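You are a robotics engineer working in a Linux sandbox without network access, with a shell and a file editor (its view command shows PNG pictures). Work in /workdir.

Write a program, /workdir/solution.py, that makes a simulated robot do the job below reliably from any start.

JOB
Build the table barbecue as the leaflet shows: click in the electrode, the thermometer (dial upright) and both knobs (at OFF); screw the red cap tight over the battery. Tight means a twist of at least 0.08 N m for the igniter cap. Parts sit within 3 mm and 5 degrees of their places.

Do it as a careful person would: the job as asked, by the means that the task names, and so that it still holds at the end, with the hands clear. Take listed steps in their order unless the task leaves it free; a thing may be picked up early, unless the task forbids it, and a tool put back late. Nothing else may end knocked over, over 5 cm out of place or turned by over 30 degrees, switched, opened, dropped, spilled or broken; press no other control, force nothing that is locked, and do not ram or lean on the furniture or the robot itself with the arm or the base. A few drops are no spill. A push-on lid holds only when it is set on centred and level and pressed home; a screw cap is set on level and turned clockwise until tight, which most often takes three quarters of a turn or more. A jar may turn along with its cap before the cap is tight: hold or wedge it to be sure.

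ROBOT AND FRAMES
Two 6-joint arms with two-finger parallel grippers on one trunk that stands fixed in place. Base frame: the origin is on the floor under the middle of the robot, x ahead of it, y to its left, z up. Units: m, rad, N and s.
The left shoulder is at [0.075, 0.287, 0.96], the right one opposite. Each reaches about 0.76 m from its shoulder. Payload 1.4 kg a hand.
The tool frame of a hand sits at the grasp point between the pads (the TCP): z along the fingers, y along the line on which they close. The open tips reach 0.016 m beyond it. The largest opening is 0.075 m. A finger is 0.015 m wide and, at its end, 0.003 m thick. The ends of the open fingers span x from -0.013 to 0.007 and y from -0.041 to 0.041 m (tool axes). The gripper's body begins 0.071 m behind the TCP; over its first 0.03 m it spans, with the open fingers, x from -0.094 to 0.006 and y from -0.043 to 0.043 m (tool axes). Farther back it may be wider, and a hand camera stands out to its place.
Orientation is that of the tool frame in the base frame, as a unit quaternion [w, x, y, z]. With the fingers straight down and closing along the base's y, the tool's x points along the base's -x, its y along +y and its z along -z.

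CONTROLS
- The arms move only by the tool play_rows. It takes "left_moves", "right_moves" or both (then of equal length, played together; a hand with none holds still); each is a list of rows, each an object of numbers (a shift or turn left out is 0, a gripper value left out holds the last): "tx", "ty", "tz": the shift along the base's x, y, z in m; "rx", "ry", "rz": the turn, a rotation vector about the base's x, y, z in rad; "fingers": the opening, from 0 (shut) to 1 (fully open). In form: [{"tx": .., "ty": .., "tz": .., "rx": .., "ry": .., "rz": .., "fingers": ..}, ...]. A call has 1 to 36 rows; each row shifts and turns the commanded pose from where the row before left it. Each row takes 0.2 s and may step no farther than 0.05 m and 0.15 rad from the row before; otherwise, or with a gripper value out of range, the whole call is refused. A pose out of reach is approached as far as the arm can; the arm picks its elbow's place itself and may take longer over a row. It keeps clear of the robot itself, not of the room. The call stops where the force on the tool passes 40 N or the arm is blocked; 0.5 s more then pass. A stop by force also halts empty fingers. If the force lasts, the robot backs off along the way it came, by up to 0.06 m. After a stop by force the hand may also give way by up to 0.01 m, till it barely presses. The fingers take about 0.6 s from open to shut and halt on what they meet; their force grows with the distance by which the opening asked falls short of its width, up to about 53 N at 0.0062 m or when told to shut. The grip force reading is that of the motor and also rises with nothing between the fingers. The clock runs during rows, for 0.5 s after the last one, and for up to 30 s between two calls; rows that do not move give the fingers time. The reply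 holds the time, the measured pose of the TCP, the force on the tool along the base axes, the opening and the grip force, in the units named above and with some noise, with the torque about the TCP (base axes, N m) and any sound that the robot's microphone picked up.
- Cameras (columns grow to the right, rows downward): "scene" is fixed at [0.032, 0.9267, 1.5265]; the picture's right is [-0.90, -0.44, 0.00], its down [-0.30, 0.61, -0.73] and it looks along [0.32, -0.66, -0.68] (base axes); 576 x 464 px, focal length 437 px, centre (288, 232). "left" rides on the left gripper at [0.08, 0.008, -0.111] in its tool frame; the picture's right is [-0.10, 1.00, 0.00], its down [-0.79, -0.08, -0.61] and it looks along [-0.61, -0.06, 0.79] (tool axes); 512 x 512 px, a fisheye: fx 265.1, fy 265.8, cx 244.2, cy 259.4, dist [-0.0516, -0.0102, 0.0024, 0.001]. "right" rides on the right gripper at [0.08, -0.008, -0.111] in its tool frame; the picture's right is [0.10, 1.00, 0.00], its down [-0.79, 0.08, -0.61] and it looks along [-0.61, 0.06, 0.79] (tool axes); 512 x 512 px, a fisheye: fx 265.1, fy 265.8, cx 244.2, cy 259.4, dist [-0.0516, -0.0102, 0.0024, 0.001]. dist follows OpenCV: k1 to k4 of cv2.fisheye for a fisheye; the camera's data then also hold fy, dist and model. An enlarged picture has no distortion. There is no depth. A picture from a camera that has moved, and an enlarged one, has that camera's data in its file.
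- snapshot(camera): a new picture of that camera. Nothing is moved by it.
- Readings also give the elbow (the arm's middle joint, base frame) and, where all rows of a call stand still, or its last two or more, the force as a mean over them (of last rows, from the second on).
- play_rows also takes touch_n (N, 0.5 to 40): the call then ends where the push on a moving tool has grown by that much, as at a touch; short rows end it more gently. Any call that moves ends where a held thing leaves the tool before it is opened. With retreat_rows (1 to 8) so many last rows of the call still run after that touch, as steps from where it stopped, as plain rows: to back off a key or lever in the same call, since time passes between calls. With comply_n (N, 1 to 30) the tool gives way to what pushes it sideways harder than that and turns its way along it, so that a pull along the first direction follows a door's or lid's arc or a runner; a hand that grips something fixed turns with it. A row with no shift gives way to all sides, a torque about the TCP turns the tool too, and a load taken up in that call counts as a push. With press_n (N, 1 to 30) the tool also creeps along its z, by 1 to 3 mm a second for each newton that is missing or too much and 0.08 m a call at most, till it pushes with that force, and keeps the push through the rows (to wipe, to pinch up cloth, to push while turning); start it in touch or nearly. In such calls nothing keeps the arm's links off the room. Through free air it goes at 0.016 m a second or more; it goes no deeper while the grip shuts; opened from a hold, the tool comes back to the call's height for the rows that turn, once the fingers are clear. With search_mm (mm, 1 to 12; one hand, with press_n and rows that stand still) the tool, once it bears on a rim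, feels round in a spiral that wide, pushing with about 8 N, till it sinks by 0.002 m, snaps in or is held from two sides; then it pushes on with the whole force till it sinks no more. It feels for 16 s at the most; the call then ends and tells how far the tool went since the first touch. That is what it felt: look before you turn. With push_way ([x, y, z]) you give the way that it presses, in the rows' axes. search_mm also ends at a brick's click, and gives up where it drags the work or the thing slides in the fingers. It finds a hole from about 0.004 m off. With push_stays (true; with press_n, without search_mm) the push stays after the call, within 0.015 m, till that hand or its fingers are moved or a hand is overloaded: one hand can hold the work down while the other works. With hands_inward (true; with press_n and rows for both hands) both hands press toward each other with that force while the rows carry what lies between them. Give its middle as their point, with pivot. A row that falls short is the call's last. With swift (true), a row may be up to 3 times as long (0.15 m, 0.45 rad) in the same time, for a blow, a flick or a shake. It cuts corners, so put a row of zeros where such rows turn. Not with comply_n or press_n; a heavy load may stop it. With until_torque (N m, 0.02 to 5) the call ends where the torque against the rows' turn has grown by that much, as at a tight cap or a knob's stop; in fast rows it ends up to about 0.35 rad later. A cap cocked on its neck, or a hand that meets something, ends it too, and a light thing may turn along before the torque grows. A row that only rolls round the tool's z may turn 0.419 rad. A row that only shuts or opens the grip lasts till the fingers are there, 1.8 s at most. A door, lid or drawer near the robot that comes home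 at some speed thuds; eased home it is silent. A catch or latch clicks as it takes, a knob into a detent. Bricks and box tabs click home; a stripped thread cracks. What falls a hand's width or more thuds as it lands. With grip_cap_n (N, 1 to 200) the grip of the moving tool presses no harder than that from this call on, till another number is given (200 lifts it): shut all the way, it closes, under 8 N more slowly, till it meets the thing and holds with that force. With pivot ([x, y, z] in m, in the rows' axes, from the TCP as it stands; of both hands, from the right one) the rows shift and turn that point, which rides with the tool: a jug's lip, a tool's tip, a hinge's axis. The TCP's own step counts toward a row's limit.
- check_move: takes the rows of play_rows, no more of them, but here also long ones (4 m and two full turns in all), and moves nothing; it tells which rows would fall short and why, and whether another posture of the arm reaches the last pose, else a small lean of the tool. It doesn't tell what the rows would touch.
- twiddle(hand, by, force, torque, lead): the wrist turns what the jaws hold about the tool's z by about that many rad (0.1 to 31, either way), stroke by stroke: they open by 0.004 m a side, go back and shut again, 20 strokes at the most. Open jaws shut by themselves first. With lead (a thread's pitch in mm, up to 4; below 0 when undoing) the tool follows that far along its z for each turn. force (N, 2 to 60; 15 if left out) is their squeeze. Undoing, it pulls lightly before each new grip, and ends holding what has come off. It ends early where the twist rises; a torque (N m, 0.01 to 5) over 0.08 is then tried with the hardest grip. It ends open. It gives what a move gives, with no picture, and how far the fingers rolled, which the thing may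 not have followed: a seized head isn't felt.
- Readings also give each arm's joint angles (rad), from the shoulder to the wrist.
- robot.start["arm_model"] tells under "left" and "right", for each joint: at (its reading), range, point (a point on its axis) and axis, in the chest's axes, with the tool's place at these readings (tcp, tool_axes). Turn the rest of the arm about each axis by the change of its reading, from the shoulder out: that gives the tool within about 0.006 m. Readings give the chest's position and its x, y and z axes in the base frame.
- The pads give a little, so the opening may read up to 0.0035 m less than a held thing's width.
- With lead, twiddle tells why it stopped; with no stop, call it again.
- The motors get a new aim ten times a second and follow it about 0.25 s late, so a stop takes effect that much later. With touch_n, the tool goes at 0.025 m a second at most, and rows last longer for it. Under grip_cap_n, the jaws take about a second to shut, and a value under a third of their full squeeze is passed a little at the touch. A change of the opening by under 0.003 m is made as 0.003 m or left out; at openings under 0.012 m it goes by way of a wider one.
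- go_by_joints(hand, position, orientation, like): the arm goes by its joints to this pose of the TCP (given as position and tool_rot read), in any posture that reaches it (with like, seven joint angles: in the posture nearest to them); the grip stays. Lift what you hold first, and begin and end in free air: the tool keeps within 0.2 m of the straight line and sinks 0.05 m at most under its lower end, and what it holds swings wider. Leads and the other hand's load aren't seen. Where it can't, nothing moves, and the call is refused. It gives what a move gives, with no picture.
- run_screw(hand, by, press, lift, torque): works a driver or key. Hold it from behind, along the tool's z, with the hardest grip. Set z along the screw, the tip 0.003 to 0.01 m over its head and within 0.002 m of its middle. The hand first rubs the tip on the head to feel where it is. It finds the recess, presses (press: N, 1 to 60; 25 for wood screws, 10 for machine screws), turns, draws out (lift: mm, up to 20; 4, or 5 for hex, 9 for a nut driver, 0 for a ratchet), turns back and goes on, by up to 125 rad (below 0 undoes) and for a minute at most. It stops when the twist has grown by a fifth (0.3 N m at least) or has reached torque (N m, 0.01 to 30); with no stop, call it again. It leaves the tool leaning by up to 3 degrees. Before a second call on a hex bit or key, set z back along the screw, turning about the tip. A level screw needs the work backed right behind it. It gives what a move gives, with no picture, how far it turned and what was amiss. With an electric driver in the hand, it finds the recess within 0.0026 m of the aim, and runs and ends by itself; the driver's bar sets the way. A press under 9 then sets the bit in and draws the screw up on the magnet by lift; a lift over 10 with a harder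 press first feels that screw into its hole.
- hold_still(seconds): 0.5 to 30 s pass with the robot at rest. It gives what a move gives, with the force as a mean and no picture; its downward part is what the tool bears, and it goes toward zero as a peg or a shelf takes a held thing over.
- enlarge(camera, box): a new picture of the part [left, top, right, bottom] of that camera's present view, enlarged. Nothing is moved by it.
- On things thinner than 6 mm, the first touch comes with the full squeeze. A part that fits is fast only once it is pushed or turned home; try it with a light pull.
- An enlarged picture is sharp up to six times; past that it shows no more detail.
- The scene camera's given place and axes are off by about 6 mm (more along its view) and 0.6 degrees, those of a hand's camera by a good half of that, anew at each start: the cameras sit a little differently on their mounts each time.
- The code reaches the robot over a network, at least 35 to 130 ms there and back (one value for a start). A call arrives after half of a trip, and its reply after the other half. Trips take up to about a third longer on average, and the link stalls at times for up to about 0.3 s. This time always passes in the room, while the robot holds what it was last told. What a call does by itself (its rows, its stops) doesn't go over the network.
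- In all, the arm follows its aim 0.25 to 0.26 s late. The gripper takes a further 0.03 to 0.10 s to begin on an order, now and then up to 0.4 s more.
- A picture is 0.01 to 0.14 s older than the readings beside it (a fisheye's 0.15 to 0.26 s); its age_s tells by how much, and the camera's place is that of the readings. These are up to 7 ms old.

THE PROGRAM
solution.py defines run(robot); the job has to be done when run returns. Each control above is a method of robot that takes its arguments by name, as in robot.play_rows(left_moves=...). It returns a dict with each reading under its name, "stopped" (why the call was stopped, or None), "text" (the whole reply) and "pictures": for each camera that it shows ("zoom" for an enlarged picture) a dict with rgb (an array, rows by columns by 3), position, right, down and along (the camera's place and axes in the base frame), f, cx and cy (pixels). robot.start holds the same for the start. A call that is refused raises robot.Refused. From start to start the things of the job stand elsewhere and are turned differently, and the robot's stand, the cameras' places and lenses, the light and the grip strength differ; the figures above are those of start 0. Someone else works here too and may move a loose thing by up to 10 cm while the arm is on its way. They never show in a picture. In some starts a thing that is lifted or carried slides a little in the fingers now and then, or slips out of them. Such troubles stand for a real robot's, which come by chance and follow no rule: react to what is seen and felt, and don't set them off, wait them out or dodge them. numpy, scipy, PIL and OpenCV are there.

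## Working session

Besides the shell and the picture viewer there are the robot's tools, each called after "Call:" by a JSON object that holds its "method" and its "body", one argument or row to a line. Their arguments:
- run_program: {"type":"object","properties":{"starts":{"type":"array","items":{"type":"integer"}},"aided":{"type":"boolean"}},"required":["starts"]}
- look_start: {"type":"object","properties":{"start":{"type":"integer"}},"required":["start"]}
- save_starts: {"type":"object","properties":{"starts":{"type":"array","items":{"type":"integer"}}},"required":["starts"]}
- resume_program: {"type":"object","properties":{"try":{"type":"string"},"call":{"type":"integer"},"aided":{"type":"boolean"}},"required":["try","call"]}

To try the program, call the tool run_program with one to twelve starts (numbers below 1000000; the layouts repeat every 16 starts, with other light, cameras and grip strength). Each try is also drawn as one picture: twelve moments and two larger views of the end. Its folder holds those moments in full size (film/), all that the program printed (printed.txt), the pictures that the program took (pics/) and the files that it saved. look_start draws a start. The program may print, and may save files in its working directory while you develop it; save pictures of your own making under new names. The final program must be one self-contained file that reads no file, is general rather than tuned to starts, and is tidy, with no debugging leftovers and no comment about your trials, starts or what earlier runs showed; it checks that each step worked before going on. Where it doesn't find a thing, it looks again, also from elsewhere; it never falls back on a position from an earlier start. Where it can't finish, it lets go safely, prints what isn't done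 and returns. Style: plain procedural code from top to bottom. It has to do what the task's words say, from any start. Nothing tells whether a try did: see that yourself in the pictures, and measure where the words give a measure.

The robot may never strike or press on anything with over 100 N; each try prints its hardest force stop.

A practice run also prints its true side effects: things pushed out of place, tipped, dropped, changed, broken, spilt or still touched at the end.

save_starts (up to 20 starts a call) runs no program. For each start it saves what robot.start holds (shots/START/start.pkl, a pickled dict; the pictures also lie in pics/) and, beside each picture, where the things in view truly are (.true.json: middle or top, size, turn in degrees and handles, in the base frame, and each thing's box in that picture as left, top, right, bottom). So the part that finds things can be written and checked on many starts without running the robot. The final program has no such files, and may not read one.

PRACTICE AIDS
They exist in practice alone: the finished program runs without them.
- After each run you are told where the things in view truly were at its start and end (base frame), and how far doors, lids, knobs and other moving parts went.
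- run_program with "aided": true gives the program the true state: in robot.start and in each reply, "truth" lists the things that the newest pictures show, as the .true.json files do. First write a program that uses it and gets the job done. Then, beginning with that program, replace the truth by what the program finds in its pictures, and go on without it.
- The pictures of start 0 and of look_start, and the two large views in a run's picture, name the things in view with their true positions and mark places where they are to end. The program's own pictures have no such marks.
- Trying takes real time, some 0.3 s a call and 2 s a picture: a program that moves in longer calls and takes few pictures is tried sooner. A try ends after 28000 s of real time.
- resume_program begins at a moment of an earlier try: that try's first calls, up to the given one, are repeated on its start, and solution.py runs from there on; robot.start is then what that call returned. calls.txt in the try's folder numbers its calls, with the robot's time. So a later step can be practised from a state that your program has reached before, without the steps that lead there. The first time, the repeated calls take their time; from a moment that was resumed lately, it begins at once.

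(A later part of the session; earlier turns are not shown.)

```bash
cd /workdir; cat src/i_find.py
```

```text
# ---------------------------------------------------------------- finding things by their colours

# how each paint differs from the table in lightness, two tints and busyness: the mean, then the spread
LOOKS = {"table": (0, 0, 0, -4.2, 0.22, 0.025, 0.035, 0.8), "green": (-0.4, -0.38, 0, -3.7, 0.35, 0.12, 0.08, 1),
         "grey": (-0.35, -0.03, 0.1, -3.5, 0.35, 0.03, 0.04, 0.9), "steel": (0.05, 0.04, -0.05, -2.6, 0.38, 0.08, 0.16, 0.8),
         "brass": (-0.6, 0.45, -1.4, -2.6, 0.3, 0.15, 0.45, 0.8), "black": (-0.7, -0.03, 0.08, -2.3, 0.3, 0.08, 0.07, 0.8),
         "iron": (-0.55, 0, 0.03, -2.2, 0.3, 0.03, 0.035, 0.55), "shade": (-0.7, 0, 0.03, -2.2, 0.35, 0.03, 0.04, 0.6),
         "white": (0.25, 0.04, -0.04, -2.3, 0.2, 0.035, 0.06, 0.6),
         "red": (-0.4, 1.4, -0.75, -3, 0.35, 0.45, 0.3, 0.9), "blue": (-0.6, -0.3, 0.65, -2.2, 0.35, 0.22, 0.4, 0.6),
         "brown": (-0.55, 0.2, -0.38, -3.1, 0.25, 0.08, 0.13, 0.9), "wood": (-0.3, 0.34, -0.42, -3.4, 0.25, 0.08, 0.1, 0.8),
         "beech": (-0.25, 0.42, -0.8, -3.6, 0.35, 0.1, 0.18, 0.9), "hand": (-0.8, 0.03, 0, -4, 0.3, 0.04, 0.07, 0.7),
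         "lime": (-0.3, -0.7, -0.25, -2.1, 0.35, 0.3, 0.2, 0.6), "paper": (0.2, 0.02, -0.05, -3, 0.3, 0.06, 0.08, 1),
         "glare": (0.15, 0.1, -0.08, -3, 0.2, 0.04, 0.1, 0.9)}
STOCK = {"firebox": 1, "hood": 1, "grate": 2, "tent": 3, "rack": 1, "burner": 2, "cup": 1, "knob": 2, "cap": 1,
         "thermometer": 1, "battery": 1, "electrode": 1}
MERITS = {"stand": 0.42, "firebox": 0.7, "hood": 0.75, "rack": 0.6, "cup": 0.55, "knob": 0.8, "thermometer": 0.75}
VIEWS = [("left", -0.26, 0, 0), ("left", -0.24, -0.03, -0.9), ("left", -0.38, -0.12, -0.4), ("left", -0.38, 0.28, 0),
         ("left", -0.19, 0.3, 0), ("right", -0.26, -0.05, 0.3), ("right", -0.38, -0.22, 0), ("right", -0.19, -0.27, 0),
         ("right", -0.38, -0.4, 0), ("right", -0.14, -0.4, 0)]
# the tone in which the marks of a round thing stand out, and dots (mm) where it is higher (1) or lower (-1) than about them
MARKS = {"knob": (0, [(x, y, 23.7, 1 if abs(x) < 2 else -1) for x in (-3, -1, 1, 3) for y in range(4, 13)]),
         "thermometer": (1, [(*rot_z(-2.4) @ (r, 0, 36), 1) for r in range(4, 14)]
                         + [(*rot_z(a) @ (15, 0, 36), -1) for a in np.linspace(0.82, 1.46, 10)])}
LOST = {}
LOSSES = []
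FALLEN = set()
CELL = 0.003
TABLE_MESH = solid([block(-218, -10, 278, 490, -20, 0, "table")])
IN_RACK = 0.006
OVERHEAD = ((0.01, 0.01, 1), (0.7, 0, 1), (-0.7, 0, 1), (0, 0.7, 1), (0, -0.7, 1))
ON_TABLE = doubt(4, 1, 0.2, 3)
ASKEW = doubt(3, 3, 4, 4)
WANDERS = {"firebox": doubt(1.5, 0, 0, 0.7), "stand": doubt(1.5, 0, 0, 0.7), "thermometer": doubt(4, 2, 3, 3)}


def note_table_tone(lens, points):
    """Judges the tones of the bare table from these points of it, some of which may lie under things not yet found."""
    camera = lens["hand"] + " camera"
    pixels = project(lens, carry(inverse(where(camera)), points))
    pixels = pixels[sample(in_the_open(lens).astype(np.uint8), pixels[None])[0] * in_picture(lens, pixels) > 0]
    if len(pixels) > 150:
        found = sample(picture_tones(lens), pixels[None, ::1 + len(pixels) // 500])[0]
        odds = likelihoods(found[None] - found[:, None], ("table", "grey", "green"))
        plain = found[norm(found[:, 1:] - found[np.log(odds.sum(0) + 10).sum(1).argmax(), 1:]) < 0.04]
        NODES[camera]["tone"] = np.r_[np.percentile(plain[:, 0], 65), np.median(plain[:, 1:], 0)]


def likelihoods(marks, paints):
    looks = np.array([LOOKS[name] for name in paints], np.float32).reshape(-1, 2, 4)[..., :marks.shape[-1]]
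    return np.array([(1 + np.square((marks - mean) / spread).sum(-1) / 6) ** -5 / spread.prod() for mean, spread in looks])


def paint_odds(lens):
    """For each paint, how much each pixel speaks for it (up to 1) or against it (down to -1); browned steel may glare."""
    if "odds" not in lens:
        marks = picture_tones(lens) - NODES[lens["hand"] + " camera"]["tone"].astype(np.float32)
        if "box" not in lens:
            slope = np.hypot(*np.gradient(marks[..., 0]))
            marks = np.dstack([marks, np.log(cv2.GaussianBlur(slope, (0, 0), 1.5) + 0.004)])
        likely = likelihoods(marks, [*PAINTS, "glare"])
        odds = np.clip(np.log(likely / (likely[:-1].mean(0) + 0.3 * likely[0])) / 2 + 0.3, -1, 1)
        odds[PAINT_NUMBER["steel"]] *= 0.4
        odds[PAINT_NUMBER["brown"]] = np.maximum(odds[PAINT_NUMBER["brown"]], np.minimum(odds[-1], 0.4))
        lens["odds"] = odds[:-1]
    return lens["odds"]


def in_the_open(lens, *apart):
    """Marks the pixels that no known thing covers."""
    height, width = lens["rgb"].shape[:2]
    covered = np.zeros((height, width), np.uint8)
    for mesh, T in in_the_way(*apart):
        corners = carry(inverse(where(lens["hand"] + " camera")) @ T, mesh["points"])[mesh["faces"]]
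        rims = np.concatenate([np.linspace(corners[:, k], corners[:, (k + 1) % 4], 5, False, axis=1) for k in range(4)], 1)
        for rim in project(lens, rims[(corners[..., 2] > 0.005).all(1)]):
            cv2.fillPoly(covered, [np.clip(rim, -3000, 3000).astype(np.int32)], 1)
    pixels = np.stack(np.meshgrid(np.arange(width), np.arange(height)), -1)
    return in_picture(lens, pixels) & (cv2.dilate(covered, np.ones((7, 7), np.uint8)) == 0)


def unexplained(lens):
    """The distance of what is known to be in each pixel, the odds of each paint beyond those of the paint that is
    known to be there, and where the known things have no edge. Nothing is sought in front of the floor."""
    C, (height, width) = where(lens["hand"] + " camera"), lens["rgb"].shape[:2]
    directions = rays(lens, np.stack(np.meshgrid(np.arange(1, width, 2), np.arange(1, height, 2)), -1))
    bodies = [(mesh, inverse(C) @ T) for mesh, T in in_the_way() + [(TABLE_MESH, where("stand"))]]
    hits = [first_hits(rows.reshape(-1, 3), bodies)[:3] for rows in np.array_split(directions, 16)]
    depth, paint, normal = (np.concatenate(parts).reshape(*directions.shape[:2], -1) for parts in zip(*hits))
    marks = np.dstack([normal, paint, np.log(depth) * 10]).astype(np.float32)
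    edges = (cv2.dilate(marks, np.ones((5, 5))) - cv2.erode(marks, np.ones((5, 5)))).max(2) > 0.8
    depth, paint, plain = (v.repeat(2, 0).repeat(2, 1) for v in (depth[..., 0], paint[..., 0], ~edges))
    odds = paint_odds(lens)
    odds = np.maximum(odds - np.take_along_axis(odds, paint[None], 0).clip(0), -1)
    return depth.astype(np.float32), np.where(depth < 2, odds, odds.clip(max=0)), plain & (depth < 2)


def size_of(kind_name):
    return norm(np.ptp(KINDS[kind_name]["mesh"]["points"], axis=0))


def is_round(kind_name):
    return KINDS[kind_name]["turns"] == ROUND or kind_name == "knob"


@functools.cache
def poses_on_table(kind_name, fallen):
    """The thermometer may also stand on its stem, on the table or in the rack; what has fallen may lie any way up."""
    facts = KINDS[kind_name]
    if not fallen:
        return list(facts["rests"]) + [np.eye(4), shift(0, 0, IN_RACK)] * (kind_name == "thermometer")
    rolls = range(0 if is_round(kind_name) or facts["turns"] == 2 else -150, 181, 30)
    turns = [rot_x(pitch * DEG) @ rot_y(roll * DEG) for roll in rolls for pitch in (0, -25, 25, -50, 50)
             if not (is_round(kind_name) and pitch or kind_name in ("grate", "hood") and abs(roll) > 60)]
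    spans = [facts["mesh"]["points"] @ R.T for R in turns]
    return [pose(R, -span.min(0) - np.ptp(span, axis=0) * (0.5, 0.5, 0)) for R, span in zip(turns, spans)]


@functools.cache
def surface_dots(kind_name, fallen, rest, eyes):
    """Dots with their paints on what shows of a thing from these places; dots with their directions on its edges."""
    mesh, T = KINDS[kind_name]["mesh"], poses_on_table(kind_name, fallen)[rest]
    points = carry(T, mesh["points"])
    pick, dots, paints = np.random.default_rng(0), [], []
    for eye in np.array(eyes):
        directions = unit(pick.uniform(points.min(0), points.max(0), (600 // len(eyes), 3)) - eye)
        depth, paint, _, body = first_hits(directions, [(mesh, shift(*-eye) @ T)])
        dots.append((eye + directions * depth[:, None])[body == 0])
        paints.append(paint[body == 0])
    dots, paints = np.vstack(dots), np.concatenate(paints)
    count = int(np.clip(np.ptp(points, axis=0).max() * 1000, 40, 70 if fallen else 120))
    some = pick.permutation(len(dots))[:count]
    above = pose(rot_x(np.pi), eyes[0])
    edges = edge_points(dict(f=2000, cx=9000, cy=9000, rgb=np.empty((18000, 18000, 0))), mesh, inverse(above) @ T, [], 2)
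    few = slice(0, None, 1 + len(edges["P"]) // count)
    return dots[some], paints[some], carry(above, edges["P"][few]), -np.arctan2(*edges["across"][few].T[::-1])


def likely_poses(kind_name, lens, area, yaws, news=None):
    """For the three places among these level points that look most like a kind of thing, how much they do so and its
    likeliest poses there. What has fallen is sought among the known things, by the news in the picture."""
    facts, C, fallen = KINDS[kind_name], where(lens["hand"] + " camera"), news is not None
    size = size_of(kind_name)
    cell = max(CELL, size / (40 if fallen else 70))
    rim = 2 + int(norm(carry(np.array(poses_on_table(kind_name, fallen)), facts["mesh"]["points"])[..., :2]).max() / cell)
    xs, ys = (np.arange(area[:, k].min() - rim * cell, area[:, k].max() + (rim + 1) * cell, cell) for k in (0, 1))
    plane = np.stack(np.meshgrid(xs, ys, area[:1, 2], indexing="ij"), -1)[:, :, 0]
    if fallen:
        depth, odds, plain = news
    else:
        bare = in_the_open(lens, {"firebox": "stand", "hood": "stand", "thermometer": "rack"}.get(kind_name))
        if kind_name == "stand":
            bare &= cv2.blur(paint_odds(lens)[PAINT_NUMBER["green"]], (21, 21)) < 0.3
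        depth, odds, plain = bare * np.float32(9), paint_odds(lens), np.ones_like(bare)
    slopes = slope_field(lens, 0.5 * cell * lens["f"] / norm(C[:3, 3] - area.mean(0)), plain[..., None])

    @functools.cache
    def level_view(level):
        """Where a level of the space over the table is in the picture, whether it shows, and how its edges run."""
        X = carry(inverse(C), plane + 2 * cell * level * UP)
        pixels = project(lens, X)
        shows = in_picture(lens, pixels) & (sample(depth, pixels) > (norm(X) - 0.02 if fallen else 4.5))
        shows &= within_table(plane) > -0.02 if things("stand") else True
        x, y = map(unit, np.gradient(pixels, axis=(0, 1)))
        M = sample(slopes, pixels)[..., [[0, 1], [1, 2]]]
        xx, xy, yy = (np.einsum("...i,...ij,...j", a, M, b) for a, b in ((x, x), (x, y), (y, y)))
        return pixels, shows.astype(np.float32), (shows * (xx - yy + 2j * xy) / (xx + yy + 0.0004)).astype(np.complex64)

    @functools.cache
    def layer(level, paint):
        return sample(odds[paint], level_view(level)[0]) * level_view(level)[1]

    def mean_over(dots, yaw, values):
        cells = np.rint(dots @ rot_z(yaw).T / (cell, cell, 2 * cell)).astype(int) + (rim, rim, 0)
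        return sum(values(n, k, np.s_[i:i + len(xs) - 2 * rim, j:j + len(ys) - 2 * rim])
                   for n, (i, j, k) in enumerate(cells.tolist())) / len(dots)

    eyes = (tuple(C[:3, 3] - area.mean(0)),) if kind_name == "stand" else OVERHEAD
    poses, maps = [], []
    for rest, T in enumerate(poses_on_table(kind_name, fallen)):
        dots, paints, edges, across = surface_dots(kind_name, fallen, rest, eyes)
        repeats = (ROUND if is_round(kind_name) else facts["turns"]) if abs(T[2, 2]) > 0.99 else 1
        for yaw in yaws[:len(yaws) // repeats]:
            twice = np.exp(-2j * (across + yaw)).astype(np.complex64)
            colour = mean_over(dots, yaw, lambda n, k, part: layer(k, paints[n])[part])
            lines = mean_over(edges, yaw, lambda n, k, part: level_view(k)[2][part] * twice[n]).real
            shown = mean_over(dots[::4], yaw, lambda n, k, part: level_view(k)[1][part])
            poses.append(spin(yaw) @ T)
            maps.append((colour + lines) / (1 + np.maximum(shown, 0.5) * 3) * 2)
    maps, poses, plane, found = np.array(maps), np.array(poses), plane[rim:-rim, rim:-rim], []
    maps[:, cKDTree(area).query(plane)[0] > 0.015] = -1
    for _ in range(3):
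        top = maps.max()
        near = norm(plane - plane[np.unravel_index(maps.argmax(), maps.shape)[1:]]) < max(0.025, size / 3)
        local, group = maps[:, near], []
        while len(group) < 5 and local.max() > max(0.4 * top, 0.15):
            k, place = np.unravel_index(local.argmax(), local.shape)
            group.append(shift(*plane[near][place]) @ poses[k])
            local[(poses[:, :3, :3] * poses[k, :3, :3]).sum((1, 2)) > 1 + 2 * np.cos(0.6)] = -1
        found += [(top, group)] * bool(group)
        maps[:, near] = -1
    return found


def colour_match(name, lens, T):
    """How well a thing at this pose suits the picture's colours, how bare the table is about it, and what share shows."""
    C, others = outlook(name, lens)
    back, mesh = inverse(C), kind_of(name)["mesh"]
    outline = project(lens, carry(back @ T, mesh["points"]))
    margin = 0.009 * lens["f"] / norm((back @ T)[:3, 3])
    pixels = np.stack(np.meshgrid(*np.linspace(outline.min(0) - margin, outline.max(0) + margin, 60).T), -1).reshape(-1, 2)
    directions = rays(lens, pixels)
    depth, paint, _, body = first_hits(directions, [(mesh, back @ T)])
    shows = in_picture(lens, pixels)
    shows &= first_hits(directions, [(m, back @ S) for m, S in others])[0] > depth - 2 * MM
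    own = shows & (body == 0)
    if own.sum() < 20:
        return -1.0, -1.0, 0.0
    away = cKDTree(pixels[body == 0]).query(pixels)[0]
    ring = shows & (away > 0.4 * margin) & (away < margin)
    column, row = pixels[shows].astype(int).T
    odds = np.zeros(len(pixels))
    odds[shows] = paint_odds(lens)[paint[shows], row, column]
    return (np.average(odds[own], weights=np.bincount(paint[own])[paint[own]] ** -0.6), odds[ring].sum() / (ring.sum() + 10),
            own.sum() / (body == 0).sum())


def shape_bonus(name, lens, result):
    """The thermometer mirrors what is about it, so its tones tell little. In an enlarged picture it counts instead that
    the edges run along its case and that its stem is there."""
    if name != "thermometer" or "box" not in lens or result["count"] < 10:
        return 0.0
    points = result["points"]
    x, y, z = carry(inverse(result["T"]) @ outlook(name, lens)[0], points["P"]).T
    stem, case = z < 0.0235, np.hypot(x, y) > 0.0175
    slopes = sample(slope_field(lens, 0.35 * MM * lens["f"] / norm(points["P"][0])), points["pixel"][None])[0]
    total = slopes[:, 0] + slopes[:, 2]
    across = np.einsum("ni,nij,nj->n", points["across"], slopes[:, [[0, 1], [1, 2]]], points["across"])
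    along_case = ((2 * across - total) / (total + 2e-5))[case].sum() / (case.sum() + 1)
    return min(2 * (along_case - 0.65), 0.25) + 2 * min((points["match"][stem].sum() + 2) / (stem.sum() + 3) - 0.48, 0)


def turn_to_marks(name, lens, T):
    """The turn about its axis that brings a round thing to where its marks are seen; None if they do not show."""
    tone, dots = MARKS[NODES[name]["kind"]]
    dots, signs = np.array(dots)[:, :3] * MM, np.array(dots)[:, 3]
    T = inverse(where(lens["hand"] + " camera")) @ T
    eye = carry(inverse(T), np.zeros(3)) - dots.mean(0)
    turns = np.array([spin(a) for a in np.arange(360) * DEG])
    blurred = cv2.GaussianBlur(picture_tones(lens)[..., tone], (0, 0), 0.4 * MM * lens["f"] / norm(eye))
    match = sample(blurred, project(lens, carry(T @ turns, dots))) @ signs / len(signs)
    REPORT_MARKS(name, lens, unit(eye)[2], match)
    return turns[match.argmax()] if unit(eye)[2] > 0.2 and match.max() - np.median(match) > 0.08 else None


def weigh_pose(name, kind_name, lens, guess, T):
    """Enters a thing on the table at a guessed pose, on trial, and fits it to the picture from T; the merit tells how
    much it looks like it."""
    camera = lens["hand"] + " camera"
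    leaning = 3.0 if kind_name == "thermometer" else 0.05
    set_node(name, "table", inverse(where("table")) @ guess, doubt(40, 0.3 + leaning / 4, leaning, 30), kind=kind_name,
             wander=WANDERS.get(kind_name, ON_TABLE), seat=None)
    slant = np.diag([0, 0, 1, 1, 1, 0]) @ lever(T[:3, 3] - where("table")[:3, 3]) @ spread_against("table", camera)
    spread = np.c_[slant, doubt(2 + 12 * size_of(kind_name), 0.5 + leaning / 4, leaning, 4), mesh_error(name, camera)]
    spread = root_of(spread @ spread.T)
    result = sight(name, lens, T, spread, 12 if norm(slant[3]) > DEG else 3, 0.62)
    turn = turn_to_marks(name, lens, result["T"]) if kind_name in MARKS and "box" in lens else None
    if turn is not None:
        T = result["T"] @ turn
        NODES[name]["T"] = NODES[name]["T"] @ turn
        result = sight(name, lens, T, 0.5 * spread + np.outer(np.r_[0, 0, 0, T[:3, 2]], np.r_[0, 0, 0, T[:3, 2]]) * 2 * DEG, 1)
    colour, bare, shown = colour_match(name, lens, result["T"])
    return dict(result, colour=colour, bare=bare, shown=shown, guess=guess, entered=NODES[name]["T"],
                merit=(result["score"] + 0.4 * colour + 0.3 * min(bare, 0) + shape_bonus(name, lens, result))
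                * (shown > np.interp(size_of(kind_name), (0.15, 0.25), (0.8, 0.55))))


def forget(name):
    NODES[name].pop("kind", None)
    NODES[name]["parent"] = "table"


def times_lost(name):
    return sum(thing == name for thing, _ in LOSSES)


def lose(name, fallen=False):
    """Gives up what was known of a thing, but for the place about which to look for it. What is lost again and again
    may lie any way up."""
    LOST[name] = middle_of(name) * (1, 1, 0) + (table_height() + 0.02) * UP
    LOSSES.append((name, LOST[name]))
    if fallen or times_lost(name) > 1 and name != "rack":
        FALLEN.add(name)
    forget(name)


def forget_overlaps(name):
    """A cup or a thermometer that seems to reach into a thing that has just been found was a glint on it."""
    for faint in {"cup", "thermometer"} & set(things()) - {name} if name != "rack" else ():
        dots = carry(where(faint), kind_of(faint)["shell"]["dots"])
        if NODES[faint]["parent"] == "table" and clearance(dots, [(kind_of(name)["shell"], where(name))]) < -4 * MM:
            forget(faint)


def find_one(name, kind_name, lens, places):
    """Enters a thing at the first of these places where it bears a closer look."""
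    camera = lens["hand"] + " camera"
    for guesses in places:
        results = sorted((weigh_pose(name, kind_name, lens, T, T) for T in guesses), key=lambda result: -result["merit"])
        best = results[0]
        REPORT(name, lens, best)
        if best["merit"] > 0.48 and kind_name not in ("stand", "firebox", "hood"):
            view = picture(lens["hand"], carry(best["T"], kind_of(name)["mesh"]["points"]))
            best = max((weigh_pose(name, kind_name, view, result["guess"], result["T"]) for result in results
                        if result["merit"] > best["merit"] - 0.3), key=lambda result: result["merit"])
            REPORT(name, view, best)
        if best["merit"] > MERITS.get(kind_name, 0.65) and best["score"] > np.interp(best["colour"], (0.3, 0.5), (0.48, 0.4)):
            NODES[name]["T"] = best["entered"]
            take_fit(name, camera, best, mesh_error(name, camera))
            forget_overlaps(name)
            return True
        forget(name)
    return False


def find_in(lens, kind_name, area, yaws=np.arange(0, 360, 10) * DEG):
    """Enters the things of one kind that are missing and show in this picture."""
    for name in names_of(kind_name):
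        if name not in things():
            places = [group for _, group in likely_poses(kind_name, lens, area, yaws)]
            if kind_name == "thermometer" and things("rack") and share_in_view("rack", lens) > 0.3:
                places.insert(0, [where("rack") @ shift(0, y, IN_RACK) for y in (-0.03, 0.03)])
            if not find_one(name, kind_name, lens, places):
                return


def names_of(kind_name):
    count = STOCK.get(kind_name, 1)
    return [kind_name] if count == 1 else [f"{kind_name} {k + 1}" for k in range(count)]


def missing():
    return [name for kind_name in STOCK for name in names_of(kind_name) if name not in things()]


def table_points():
    grid = np.stack(np.meshgrid(*np.linspace(TABLETOP[0, :2], TABLETOP[-1, :2], 80).T, [0]), -1).reshape(-1, 3)
    return carry(where("stand"), grid)


def find_stand():
    """The leaflet's stand marks the table's place, and with it the wall's and the cupboard's."""
    ahead = np.stack(np.meshgrid(np.linspace(0.25, 1, 75), np.linspace(-0.3, 0.7, 50), [table_height()]), -1).reshape(-1, 3)
    for hand in HANDS[::-1]:
        travel(hand, PARKED[hand], False)
        lens = dict(RIG["robot"].snapshot(camera="scene")["pictures"]["scene"], hand="scene")
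        set_node("scene camera", None, camera_pose(lens), doubt(7, 7, 0.6, 0.6))
        note_table_tone(lens, ahead[ahead[:, 0] < 0.6])
        if "tone" in NODES["scene camera"]:
            find_in(lens, "stand", ahead[ahead[:, 0] > 0.45], np.arange(-15, 16, 5) * DEG)
        if things("stand"):
            return loosen("stand", doubt(12, 0, 0, 0.5))
    raise Trouble("the table is not to be seen")


def table_in_view(hand):
    points = table_points()
    return points[unit(points - where(hand + " camera")[:3, 3]) @ where(hand)[:3, :3] @ GAZE > 0.72]


def find_firebox_anew(lens):
    """What is known of the firebox is given up only if it is clearly seen elsewhere."""
    node, cov = dict(NODES["firebox"]), BELIEF["cov"].copy()
    forget("firebox")
    find_in(lens, "firebox", table_in_view(lens["hand"]))
    if not things("firebox"):
        NODES["firebox"], BELIEF["cov"] = node, cov


def check_places(lens, *apart):
    """A loose thing that should be in plain view but is not in its place is lost."""
    hand = lens["hand"]
    for name in things(*STOCK) * calibrated(hand):
        offset = carry(inverse(where(hand + " camera")), middle_of(name))
        if NODES[name]["parent"] != "table" or name in apart or times_lost(name) > 2:
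            continue
        if norm(offset) > 0.36 or unit(offset)[2] < 0.68:
            continue
        if share_in_view(name, lens) > 0.6 and observe(name, lens, tries=3) is False and not look_closely(name, hand):
            lose(name)


def look_about(hand):
    """Takes a wide picture and checks what is known against it."""
    lens = picture(hand)
    if take_bearings(lens) is False and calibrated(hand):
        find_firebox_anew(lens)
    check_places(lens, "firebox")
    if calibrated(hand):
        observe("stand", lens, least=0.55)
    return lens


def scan(hand):
    """Looks about and searches the middle of the picture for what is missing."""
    lens, camera = look_about(hand), hand + " camera"
    if not load_of(hand):
        find_own_fingers(hand, lens)
    note_table_tone(lens, table_points())
    for kind_name in STOCK:
        points = table_in_view(hand)
        if len(points) and "tone" in NODES[camera] and (kind_name == "firebox" or calibrated(hand)):
            find_in(lens, kind_name, points)


def scan_from(hand, point, turn):
    try:
        travel(hand, view_of(hand, point, turn))
    except Trouble:
        return
    scan(hand)


def survey(rounds, wanted):
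    """Looks over the table from a set of places, turned anew in each round, till the things wanted are found."""
    for extra in rounds:
        for hand, x, y, turn in VIEWS:
            if extra and not set(missing()) & set(wanted):
                return
            scan_from(hand, carry(where("stand"), np.array([x - extra / 20, y, 0.03])), turn + extra)
```

```bash
cd /workdir; cat src/m_job.py; cat src/h_sight.py
```

```text
# ---------------------------------------------------------------- the job

ATTEMPTS = 7
LAID = ("cup", "burner", "tent", "grate", "hood")
STARTED = ("cap", "thermometer")
IN_SEAT = doubt(0.7, 0.4, 0.5, 0.6)


def seat_miss(name, seat):
    """How far a part is from its seat, as a share of the 3 mm and 5 degrees that are allowed."""
    facts, T = kind_of(name), inverse(where(host_of(name))) @ where(name)
    middle = (facts["shell"]["low"] + facts["shell"]["high"]) / 2 * UP
    turned_by = min(norm(step_to(S, T)[3:]) for S in alike(facts, seat))
    return max(norm(carry(T, middle) - carry(seat, middle)) / (3 * MM),
               (tilt_of(T) if facts["turns"] == ROUND else turned_by) / (5 * DEG))


def check_layer(kind_name, hand, newest=None):
    """Looks at the seated parts of a kind; one that does not sit right has to be done again. Tells whether all showed.

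    Too little of the battery stands out of its well to measure it finely."""
    lens, shown = picture(hand), True
    take_bearings(lens)
    for name in things(kind_name):
        if NODES[name]["seat"] is None:
            continue
        if name != newest and share_in_view(name, lens) < 0.4:
            shown = False
            continue
        seen = observe(name, lens, tries=10)
        if (name == newest or not seen) and look_closely(name, hand):
            seen = True
        if not seen and observe(name, lens, 2, 12, 0.33 if kind_name == "grate" else 0.42) is False:
            lose(name, True)
        elif seat_miss(name, NODES[name]["seat"]) > (3 if name == "battery" else 1):
            NODES[name]["seat"] = None
    return shown


def check_seated(name, hand):
    """Looks at a part that was let go at its seat, and at its fellows."""
    kind_name = NODES[name]["kind"]
    if not check_layer(kind_name, hand, name) and all(kind != kind_name for kind, _ in open_seats()):
        travel(hand, view_of(hand, middle_of("firebox")))
        check_layer(kind_name, hand)
    if name not in things() or NODES[name]["seat"] is None:
        raise Trouble("it does not sit right")


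def make_fast(name, seat, release):
    """Turns and presses home the held part, which stands in its seat, and lets go; tells whether it is done.

    The cap and the thermometer are left standing where one grip is not enough or something goes wrong."""
    hand, host = holder_of(name), host_of(name)
    try:
        done = NODES[name]["kind"] not in MARKS or "snap" in RIG["heard"] or set_upright(name, seat)
        if done and rule_of(name)["press"]:
            press_home(name, seat)
        if name == "cap":
            screw_tight(name, release)
    except Trouble:
        if name in STARTED and name in things():
            let_go(name, hand, host, 7 * MM)
        raise
    let_go(name, hand, host, 7 * MM)
    if done:
        rest = min(alike(kind_of(name), seat), key=lambda T: norm(step_to(T, seat if name in STARTED else release)[3:]))
        set_node(name, host, rest, IN_SEAT, wander=3 * SEATED, seat=seat)
        RIG["daring"] = 0.0
    if rule_of(name)["press"] or name == "cap":
        look_at(name, hand)
    else:
        check_seated(name, hand)
    return done


def started(name, seat):
    """Whether a part that is not to be pulled out again stands in its seat already."""
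    if name not in STARTED or NODES[name]["parent"] != host_of(name):
        return False
    error = seat_error(name, seat)
    return norm(error[:2]) < 4 * MM and error[2] < 17 * MM and tilt_of(where(name)) < 12 * DEG


def pick_up(name, seat):
    """Takes a loose part, or pushes it aside or rights it first; returns the plan if it holds the part now."""
    plan = plan_move(name, seat)
    direct = plan["cramped"] if plan["cost"] < NEVER else NEVER
    fetch = plan_fetch(name) if name in FALLEN or direct >= NEVER else dict(cost=NEVER)
    best = min(direct, fetch["cost"] + 4)
    if best > 3.5 + 8 * (name in FALLEN) and NODES[name]["parent"] == "table" and middle_of(name)[2] < table_height() + 0.03:
        push = plan_push(name)
        if push["cost"] < min(best - 2 * kind_of(name)["pushes"], NEVER) - 1.5:
            return push_aside(name, push)
    if best >= NEVER:
        dare()
        if name in FALLEN:
            lose(name)
        else:
            scan_from(HANDS[int(middle_of(name)[1] < -0.03)], middle_of(name), CHANCE.uniform(-0.6, 0.6))
        raise Trouble("there is no way to hold it")
    if best < direct:
        if take(name, fetch):
            set_down(name, *plan_rest(name))
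        return None
    if not plan["seated"] and plan["host"] == "table":
        scan_from(plan["hand"], (where("table") @ plan["pose"])[:3, 3], 0.0)
        if LOST or name not in things():
            return None
    RIG["grip"] = plan
    if not take(name, plan):
        return None
    if plan["seated"] and NODES[name]["kind"] in MARKS:
        find_marks(name, plan["hand"])
        return plan_move(name, seat)
    return plan


def fit_part(name, seat):
    """Brings one part to its seat, by way of a push or a new grip where that is needed, unless it has to be sought."""
    for _ in range(9):
        if LOST or name not in things():
            return
        if started(name, seat):
            RIG["grip"] = plan = plan_turn(name, seat)
            if plan["cost"] >= NEVER:
                raise Trouble("there is no way to turn it")
            if grasp(name, plan) and make_fast(name, seat, seat):
                return
            continue
        plan = plan_move(name, seat) if holder_of(name) else pick_up(name, seat)
        if not plan:
            continue
        if plan["cost"] >= NEVER:
            set_down(name, *plan_rest(name))
        elif plan["seated"]:
            feed_in(name, plan["pose"])
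            if make_fast(name, seat, plan["pose"]):
                return
        else:
            set_down(name, plan["host"], plan["pose"])
    raise Trouble("no grip brings it to its seat")


def choose_part(kind_name, seat):
    """The part for a seat: one that is under way already, or else the handiest."""
    def loose():
        return [name for name in things(kind_name) if NODES[name]["seat"] is None]

    if LOST or not loose() or not things("firebox"):
        search(["firebox"] + names_of(kind_name) * (not loose()))
    if not loose() or not things("firebox"):
        raise Trouble("it is not to be found")
    names = [name for name in loose() if NODES[name]["parent"] != "table" or name in FALLEN] or loose()
    return names[0] if len(names) == 1 else min(names, key=lambda name: plan_move(name, seat)["cost"])


def recover(kind_name, attempt):
    """After a mishap the grip that was tried is shunned, and the robot backs off and takes its bearings anew."""
    plan = RIG.pop("grip", None)
    if plan:
        facts = KINDS[kind_name]
        near = np.array([norm(step_to(T, facts["tools"][plan["way"]]) * (9, 9, 9, 1, 1, 1)) < 0.15 for T in facts["tools"]])
        facts["shunned"][HANDS.index(plan["hand"]), near] += 1.0
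    hand = busy_hand()
    back_off(hand)
    if not LOST and things("firebox") and load_of(hand) != "hood":
        scan_from(hand, middle_of("firebox"), 0.3 * attempt * (-1) ** attempt)
        laid = [NODES[name]["kind"] for kind in LAID for name in things(kind) if NODES[name]["seat"] is not None]
        if laid and laid[-1] != "hood":
            check_layer(laid[-1], hand)
    if load_of(hand) and (attempt % 2 or NODES[load_of(hand)]["astray"]):
        set_down(load_of(hand), *plan_rest(load_of(hand)))


def open_seats():
    """The seats that are still empty, in the leaflet's order; of those for one kind, the far ones come first."""
    ahead = where("firebox")[0, :3] if "firebox" in NODES else np.zeros(3)
    return [(kind_name, seat) for kind_name, rule in SEATS.items()
            for seat in sorted(rule["seats"], key=lambda seat: -round(ahead[0]) * seat[0, 3])
            if not any(np.array_equal(NODES[name]["seat"], seat) for name in things(kind_name))]


def assemble():
    """Fills seat after seat; a mishap is followed by a new attempt, till one kind of part has had too many."""
    mishaps = dict.fromkeys(SEATS, 0)
    for _ in range(80):
        if not open_seats():
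            return
        kind_name, seat = open_seats()[0]
        try:
            fit_part(choose_part(kind_name, seat), seat)
            RIG.pop("grip", None)
        except Exception as trouble:
            print(f"{kind_name}: {trouble}")
            try:
                recover(kind_name, mishaps[kind_name])
            except Exception as further:
                print(f"{kind_name}: {further}")
            mishaps[kind_name] += 1
            if mishaps[kind_name] >= ATTEMPTS + len(SEATS[kind_name]["seats"]):
                return


def clear_hands():
    for hand in (busy_hand(), other(busy_hand())):
        for step in (back_off, lambda hand: load_of(hand) and set_down(load_of(hand), *plan_rest(load_of(hand))),
                     lambda hand: travel(hand, PARKED[hand], False)):
            try:
                step(hand)
            except Exception as trouble:
                print(f"{hand} hand: {trouble}")


def run(robot):
    RIG["robot"] = robot
    describe_kinds()
    begin_belief(robot.start)
    for hand in HANDS:
        find_own_fingers(hand, dict(ARMS[hand]["lens"], hand=hand))
    try:
        find_stand()
        survey((0, 0.5, -0.5), set(missing()) - {"rack"})
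        RIG["surveyed"] = True
        assemble()
    except Exception as trouble:
        print(trouble)
    clear_hands()
    undone = [kind_name for kind_name, _ in open_seats()]
    print("Not done: " + ", ".join(undone) if undone else "The barbecue is built.")
# ---------------------------------------------------------------- looking at things that are known

KNOCKED = doubt(7, 0, 0, 2)
GAZE = np.array([-0.17, 0, 0.985])
PLATE_MESH = solid([block(30, 0, 125, 430, 780, 840, "hand")])
LINK_MESH = solid([block(0, 0, 36, 36, -30, 290, "hand")])


def picture(hand, around=None):
    """A new picture of a hand's camera, enlarged about these points if any are given."""
    camera = hand + " camera"
    pixels = project(ARMS[hand]["lens"], carry(inverse(where(camera)), around if around is not None else np.zeros((1, 3))))
    middle, half = (pixels.max(0) + pixels.min(0)) / 2, max(np.ptp(pixels, axis=0).max() / 2 + 10, 45)
    if around is None or half > 150:
        lens = RIG["robot"].snapshot(camera=hand)["pictures"][hand]
    else:
        box = np.r_[np.clip(middle - half, 0, 472), np.clip(middle + half, 40, 512)]
        lens = RIG["robot"].enlarge(camera=hand, box=[int(v) for v in box])["pictures"]["zoom"] | {"box": box}
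    return dict(lens, hand=hand, q=ARMS[hand]["q"], gap=ARMS[hand]["gap"])


def in_the_way(*apart):
    """The meshes that may hide something, with their poses."""
    meshes = [(kind_of(name)["mesh"], where(name)) for name in things() if name not in apart] + [(PLATE_MESH, np.eye(4))]
    for hand in HANDS:
        q = true_joints(hand)
        joints, swing = arm_chain(hand, q)[0], rot_z(SIDE[hand] * q[0])
        meshes += [(hand_at(ARMS[hand]["gap"])["mesh"], where(hand)), (LINK_MESH, pose(swing @ rot_y(q[1]), joints[1])),
                   (LINK_MESH, pose(swing @ rot_y(q[1] + q[2]), joints[2]) @ shift(-0.06, 0, 0))]
    return meshes


def camera_on(name, lens):
    """The frame from which a thing is seen in a picture. For a long thing in the camera's own hand that is a little off
    the camera: the distance at which it seems to be is wrong by the same amount as long as the grip lasts."""
    return lens["hand"] + (" grip camera" if holder_of(name) == lens["hand"] and is_long(name) else " camera")


def outlook(name, lens):
    """Where a picture was taken from and what may hide a thing in it; for a picture that was kept, as it was then."""
    return lens.get("outlook") or (where(camera_on(name, lens)), in_the_way(name))


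def mesh_error(name, camera):
    """A mesh that is a little too large or too small is seen at a wrong distance."""
    share = 0.005 if camera.endswith("grip camera") else 0.012
    return np.c_[doubt(0.15, 0.15, 0.15, 0.15), np.r_[share * (middle_of(name) - where(camera)[:3, 3]), 0, 0, 0]]


def set_grip_camera(name, hand):
    offset = carry(inverse(where(hand + " camera")), middle_of(name))
    set_node(hand + " grip camera", hand + " camera", np.eye(4), np.r_[0.011 * offset, 0, 0, 0][:, None])


def sight(name, lens, T, spread, tries, enough=0.58):
    """Fits a thing to a picture, from this pose and then from others about it, without changing the belief."""
    (C, others), facts = outlook(name, lens), kind_of(name)

    def better(result):
        return result if result["score"] > best["score"] + 0.005 and result["count"] > 0.6 * first["count"] else best

    best = first = fit(lens, C, facts["mesh"], T, spread, others)
    if tries == 1 or first["count"] < 40:
        return best
    for step in np.random.default_rng(0).standard_normal((tries - 1, 6)) @ spread.T:
        if best["score"] < enough:
            best = better(fit(lens, C, facts["mesh"], nudge(T, step), spread * 0.7, others))
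    for _ in range(3):
        before = best
        for echo in () if holder_of(name) else facts["echoes"]:
            best = better(fit(lens, C, facts["mesh"], best["T"] @ echo, spread * 0.3, others, 2))
        if best is before:
            break
    return best


def wanderings(name, boldness, score):
    """The ways in which a thing may have moved unnoticed, each with the gain in score and the number of edge points
    that it takes to show it. A held thing swings between the pads, or slides up or down, more readily than it moves
    in any other way; the firebox stays where it is unless it is knocked."""
    wander = NODES[name]["wander"] * boldness
    if holder_of(name):
        slide = np.r_[4 * MM * where(holder_of(name))[2, :3] * (1, 0.2, 1), 0, 0, 0]
        count, gain = 100 * is_long(name), 0.2 if NODES[name]["kind"] == "grate" else 0.13
        return [(1.5 * wander[:, 4:5], 0.05, 50), (np.c_[slide, 0.25 * wander], 0.07, max(count, 50)), (wander, gain, count)]
    knocked = [(KNOCKED, 0.1, 150)] if name == "firebox" and score < 0.58 else []
    return [(wander, 0.06 if NODES[name]["seat"] is None else 0.1, 0)] + knocked


def sunk(name, T):
    """Whether a seated thing at this pose would reach down into what it sits on."""
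    node = NODES[name]
    return node["seat"] is not None and carry(inverse(where(node["parent"]) @ node["seat"]) @ T,
                                              kind_of(name)["mesh"]["points"])[:, 2].min() < -1.8 * MM


def observe(name, lens, boldness=1.0, tries=5, least=0.45):
    """Corrects the belief by a thing in a picture; None if too little of it is in view, else whether it was there.

    Only a clearly better fit shows that the thing has wandered; then what was known of its pose is given up."""
    camera, turn = camera_on(name, lens), both(where(NODES[name]["parent"])[:3, :3])
    known, error = spread_against(name, camera), mesh_error(name, camera)
    cov = known @ known.T + error @ error.T
    result = first = sight(name, lens, where(name), root_of(cov), 1)
    if first["count"] < 40:
        return None
    wandered, best = None, first["score"]
    for wander, gain, count in wanderings(name, boldness, best) if best < 0.66 or tries > 9 else ():
        wide = sight(name, lens, where(name), root_of(cov + turn @ wander @ wander.T @ turn.T), tries, 0.58 if tries < 10 else 1)
        step, shown = step_to(where(name), wide["T"]), min(wide["count"] / first["count"], 1)
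        far = step @ wide["info"] @ np.linalg.solve(np.eye(6) + cov @ wide["info"], step) > 20
        merit = wide["score"] * (shown ** 0.4 if holder_of(name) else 1) - (gain if far else 0.01)
        if merit > best and shown > 0.6:
            if not far or wide["count"] > count and (wide["score"] > first["score"] + 0.2 or not sunk(name, wide["T"])):
                result, wandered, best = wide, wander if far else None, merit
    if result["score"] < least * (0.8 if name == "hood" or holder_of(name) and NODES[name]["kind"] == "grate" else 1):
        return False
    if wandered is not None:
        loosen(name, wandered)
    take_fit(name, camera, result, error)
    return True


def share_in_view(name, lens, meshes=None):
    """How much of a thing is in the picture and not behind these meshes, or else behind anything."""
    back, dots = inverse(where(lens["hand"] + " camera")), kind_of(name)["shell"]["dots"]
    X = carry(back @ where(name), dots[::1 + len(dots) // 60])
    depth = first_hits(unit(X), [(mesh, back @ T) for mesh, T in meshes or in_the_way(name)])[0]
    return np.mean(in_picture(lens, project(lens, X)) & (X[:, 2] > 0) & (depth > norm(X) - 5 * MM))


def take_bearings(lens):
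    """Corrects the belief by the firebox; where that is not seen in its place, the arm's calibration is doubted.

    Tells whether it was there, or None if too little of it shows."""
    hand, camera = lens["hand"], lens["hand"] + " camera"
    share = share_in_view("firebox", lens) if things("firebox") else 0
    if share < 0.15:
        return None
    if calibrated(hand):
        seen = observe("firebox", lens)
        if seen or share < 0.35:
            return seen or None
    kept, places = BELIEF["cov"].copy(), ARMS[hand]["places"][ZEROS]
    BELIEF["cov"][places, places] += (0.3 * ZERO_ERROR) ** 2
    loosen(camera, doubt(1, 1, 0.2, 0.2))
    if observe("firebox", lens, tries=16, least=0.5):
        return True
    BELIEF["cov"] = kept
    return False if share > 0.35 else None


def calibrated(hand):
    return bool(norm(spread_against("table", hand + " camera")[3:5]).max() < DEG)


def corners_of(name):
    body = kind_of(name)["shell"]
    return carry(where(name), np.stack(np.meshgrid(*zip(body["low"], body["high"])), -1).reshape(-1, 3))


def find_own_fingers(hand, lens):
    camera = hand + " camera"
    result = fit(lens, where(camera), solid(finger_pieces(ARMS[hand]["gap"])), where(hand),
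                 spread_against(hand, camera), [(solid(WRIST_PIECES[:2]), where(hand))], 5)
    if result["score"] > 0.45:
        take_fit(hand, camera, result, doubt(0.3, 0.3, 0.3, 0.3))
    return result["score"]


def view_of(hand, point, turn=0.0, distances=(0.3, 0.26, 0.22, 0.34)):
    """A free pose of the tool from which its camera sees this point, as nearly from above as may be."""
    bodies = obstacles() + [(SLAB, raised(where("table"), 0.11))]
    heading = np.arctan2(*(point - arm_base(hand))[1::-1]) + turn
    for pitch, distance in itertools.product(np.arange(0, 1, 0.1), distances):
        R = pointing(heading, pitch)
        T = pose(R, point - R @ (ARMS[hand]["mount"][:3, 3] + distance * GAZE))
        q = joints_for(hand, T)
        if arm_room(hand, q) > 0.12 and clearance(arm_dots(hand, [q]), bodies, 0.04)[0] > 0.03:
            return T
    raise Trouble("no view of it")
```

```bash
cd /workdir; cat dev/replay_survey.py; cat dev/t105.py; cat dev/h_survey.py; cat dev/h_full.py; cat dev/ed.py
```

```text
# replays the survey of a built run from its pictures: RUN (needs shots/S/start.pkl)
exec(open('/workdir/dev/rt.py').read())
run_=glob.glob(f'/workdir/runs/{sys.argv[1]}*')[0];S=run_.split('start')[-1]
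D='/tmp/r'+os.environ.get('SEED','')+'_start'+S;os.makedirs(D,exist_ok=True);os.chdir(D);open('log.txt','w')
def pic(f):
    d=json.load(open(f[:-4]+'.json'));d['rgb']=cv2.imread(f)[...,::-1].copy();d['file']=os.path.basename(f)
    for k in('position','right','down','along'): d[k]=np.array(d[k])
    return d
files=[f for f in sorted(glob.glob(run_+'/pics/*.png')) if '/000_' not in f]
st=pickle.load(open(f'/workdir/shots/{S}/start.pkl','rb'))
class R:
    Refused=Exception;start=st;k=-1
    def nxt(s,cam): return next(i for i in range(s.k+1,len(files)) if files[i].endswith(cam+'.png'))
    def snapshot(s,camera):
        s.k=s.nxt(camera);s.w=pic(files[s.k]);log('PIC',s.w['file']);return dict(pictures={camera:dict(s.w)})
    def enlarge(s,camera,box):
        Z=[pic(f) for f in itertools.takewhile(lambda f:'zoom' in f,files[s.k+1:])]
        g=np.stack(np.meshgrid(np.linspace(box[0],box[2],5),np.linspace(box[1],box[3],5)),-1).reshape(-1,2);d=rays(s.w,g);u=d[:,:2]/d[:,2:];c=(u.max(0)+u.min(0))/2
        e=[norm(np.array([(256-z['cx'])/z['f'],(256-z['cy'])/z['f']])-c)*z['f'] for z in Z]
        if not e or min(e)>150: log('NO ZOOM',box);return dict(pictures=dict(zoom=dict(s.w)))
        log('ZOOM',Z[np.argmin(e)]['file'],round(min(e)));return dict(pictures=dict(zoom=Z[np.argmin(e)]))
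r=R();NOISE=np.random.default_rng(int(os.environ.get('SEED',0)))
if 'VIEWS' in os.environ: del VIEWS[int(os.environ['VIEWS']):]
_sv=survey
def survey(a,b): _sv(a[:1],b);log('TONE',NODES['left camera'].get('tone',0)*100)
def travel(h,aim,*a,**k):
    if aim is PARKED[h]: T=aim
    else: T=camera_pose(pic(files[r.nxt(h)]))@inverse(ARMS[h]['mount']);travel(other(h),PARKED[other(h)])
    T=nudge(T,NOISE.standard_normal(6)*np.r_[1,1,1,1.5,1.5,1.5]*1e-3*('SEED' in os.environ));ARMS[h]['read']=T;note_pose(h,T)
_find=find_one
def find_one(n,k,l,p):
    ok=not(n==os.environ.get("NOT") and DEV["calls"]<4) and _find(n,k,l,p)
    if ok: log('GOT',n,where(n)[:3,3]/MM,round(tilt_of(where(n))/DEG))
    return ok
def _assemble(): pass
_fs=find_stand
def find_stand():
    _fs();NODES["stand"]["T"][:2,3]+=np.array(eval(os.environ.get("STAND","0,0")))*MM
def clear_hands(): pass
dev_run(r,whole)
exec(open('/workdir/dev/rt.py').read())
rows=[]
for run in sorted(glob.glob('/workdir/runs/05[0-9]*')+glob.glob('/workdir/runs/04[6-9]*')):
    if not os.path.exists(run+'/cands.pkl'): continue
    for c in pickle.load(open(run+'/cands.pkl','rb')) or []:
        k=c['name'].split()[0]
        if not c['zoom'] or k=='rack' or not os.path.exists(f"{run}/ov/{c['n']:04d}.pkl"): continue
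        l,_=pickle.load(open(f"{run}/ov/{c['n']:04d}.pkl",'rb'))
        d=c['T'][:3,3]-l['position'];rows.append((k,run[14:],c['n'],norm(d),np.degrees(np.arccos(unit(d)@l['along'])),np.degrees(np.arcsin(-unit(d)[2])),c['merit'],c['score'],c['colour'],c['bare'],c['e']))
pickle.dump(rows,open('/tmp/cands.pkl','wb'))
for k in STOCK:
    R=[r for r in rows if r[0]==k];th=MERITS.get(k,.65)
    good=[r for r in R if r[-1]<20 and r[6]>th];bad=sorted([r for r in R if r[-1]>=20],key=lambda r:-r[6])
    if not R: continue
    print(k,len(good),'merit',np.round(np.percentile([r[6] for r in good],[0,10,50]),2).tolist(),'dist',np.round(np.percentile([r[3] for r in good],[50,75,90,100]),2).tolist(),'bare min %.2f'%min(r[9] for r in good),'| false',len(bad))
    for r in bad[:4]: print('    ',r[1],r[2],'d %.2f off %.0f elev %.0f m %.2f s %.2f c %.2f b %.2f e %.0f'%r[3:])
exec(open('/workdir/dev/rt.py').read())
def _assemble():
    bad=['%s %.0f/%.0f'%((n,)+e) for n in things() if n!='stand' and NODES[n]['parent']=='table' for e in [truth_error(NODES[n]['kind'],where(n))] if not(e[0]<6 and e[1]<12)]
    _print('BAD',bad,'MISSING',missing())
def clear_hands(): pass
def open_seats(): return []
def run(robot):
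    DEV['quiet']=True;dev_run(robot,whole)
exec(open('/workdir/dev/rt.py').read())
def run(robot):
    DEV['quiet']=True;dev_run(robot,whole)
def sub(f,a,b):
    f='/workdir/'+(f if '.' in f else 'src/'+f+'.py');s=open(f).read();assert s.count(a)==1,(f,a,s.count(a));open(f,'w').write(s.replace(a,b))
def redef(f,name,text):
    """replace a top-level def by new text"""
    import re
    f='/workdir/'+(f if '.' in f else 'src/'+f+'.py');s=open(f).read();m=re.search(r'^def '+name+r'\(.*?(?=^\S|\Z)',s,re.S|re.M);assert m,name
    tail='\n\n\n' if m.end()<len(s) else '\n\n\n'
    open(f,'w').write(s[:m.start()]+(text.strip('\n')+tail if text.strip() else '')+s[m.end():])
```

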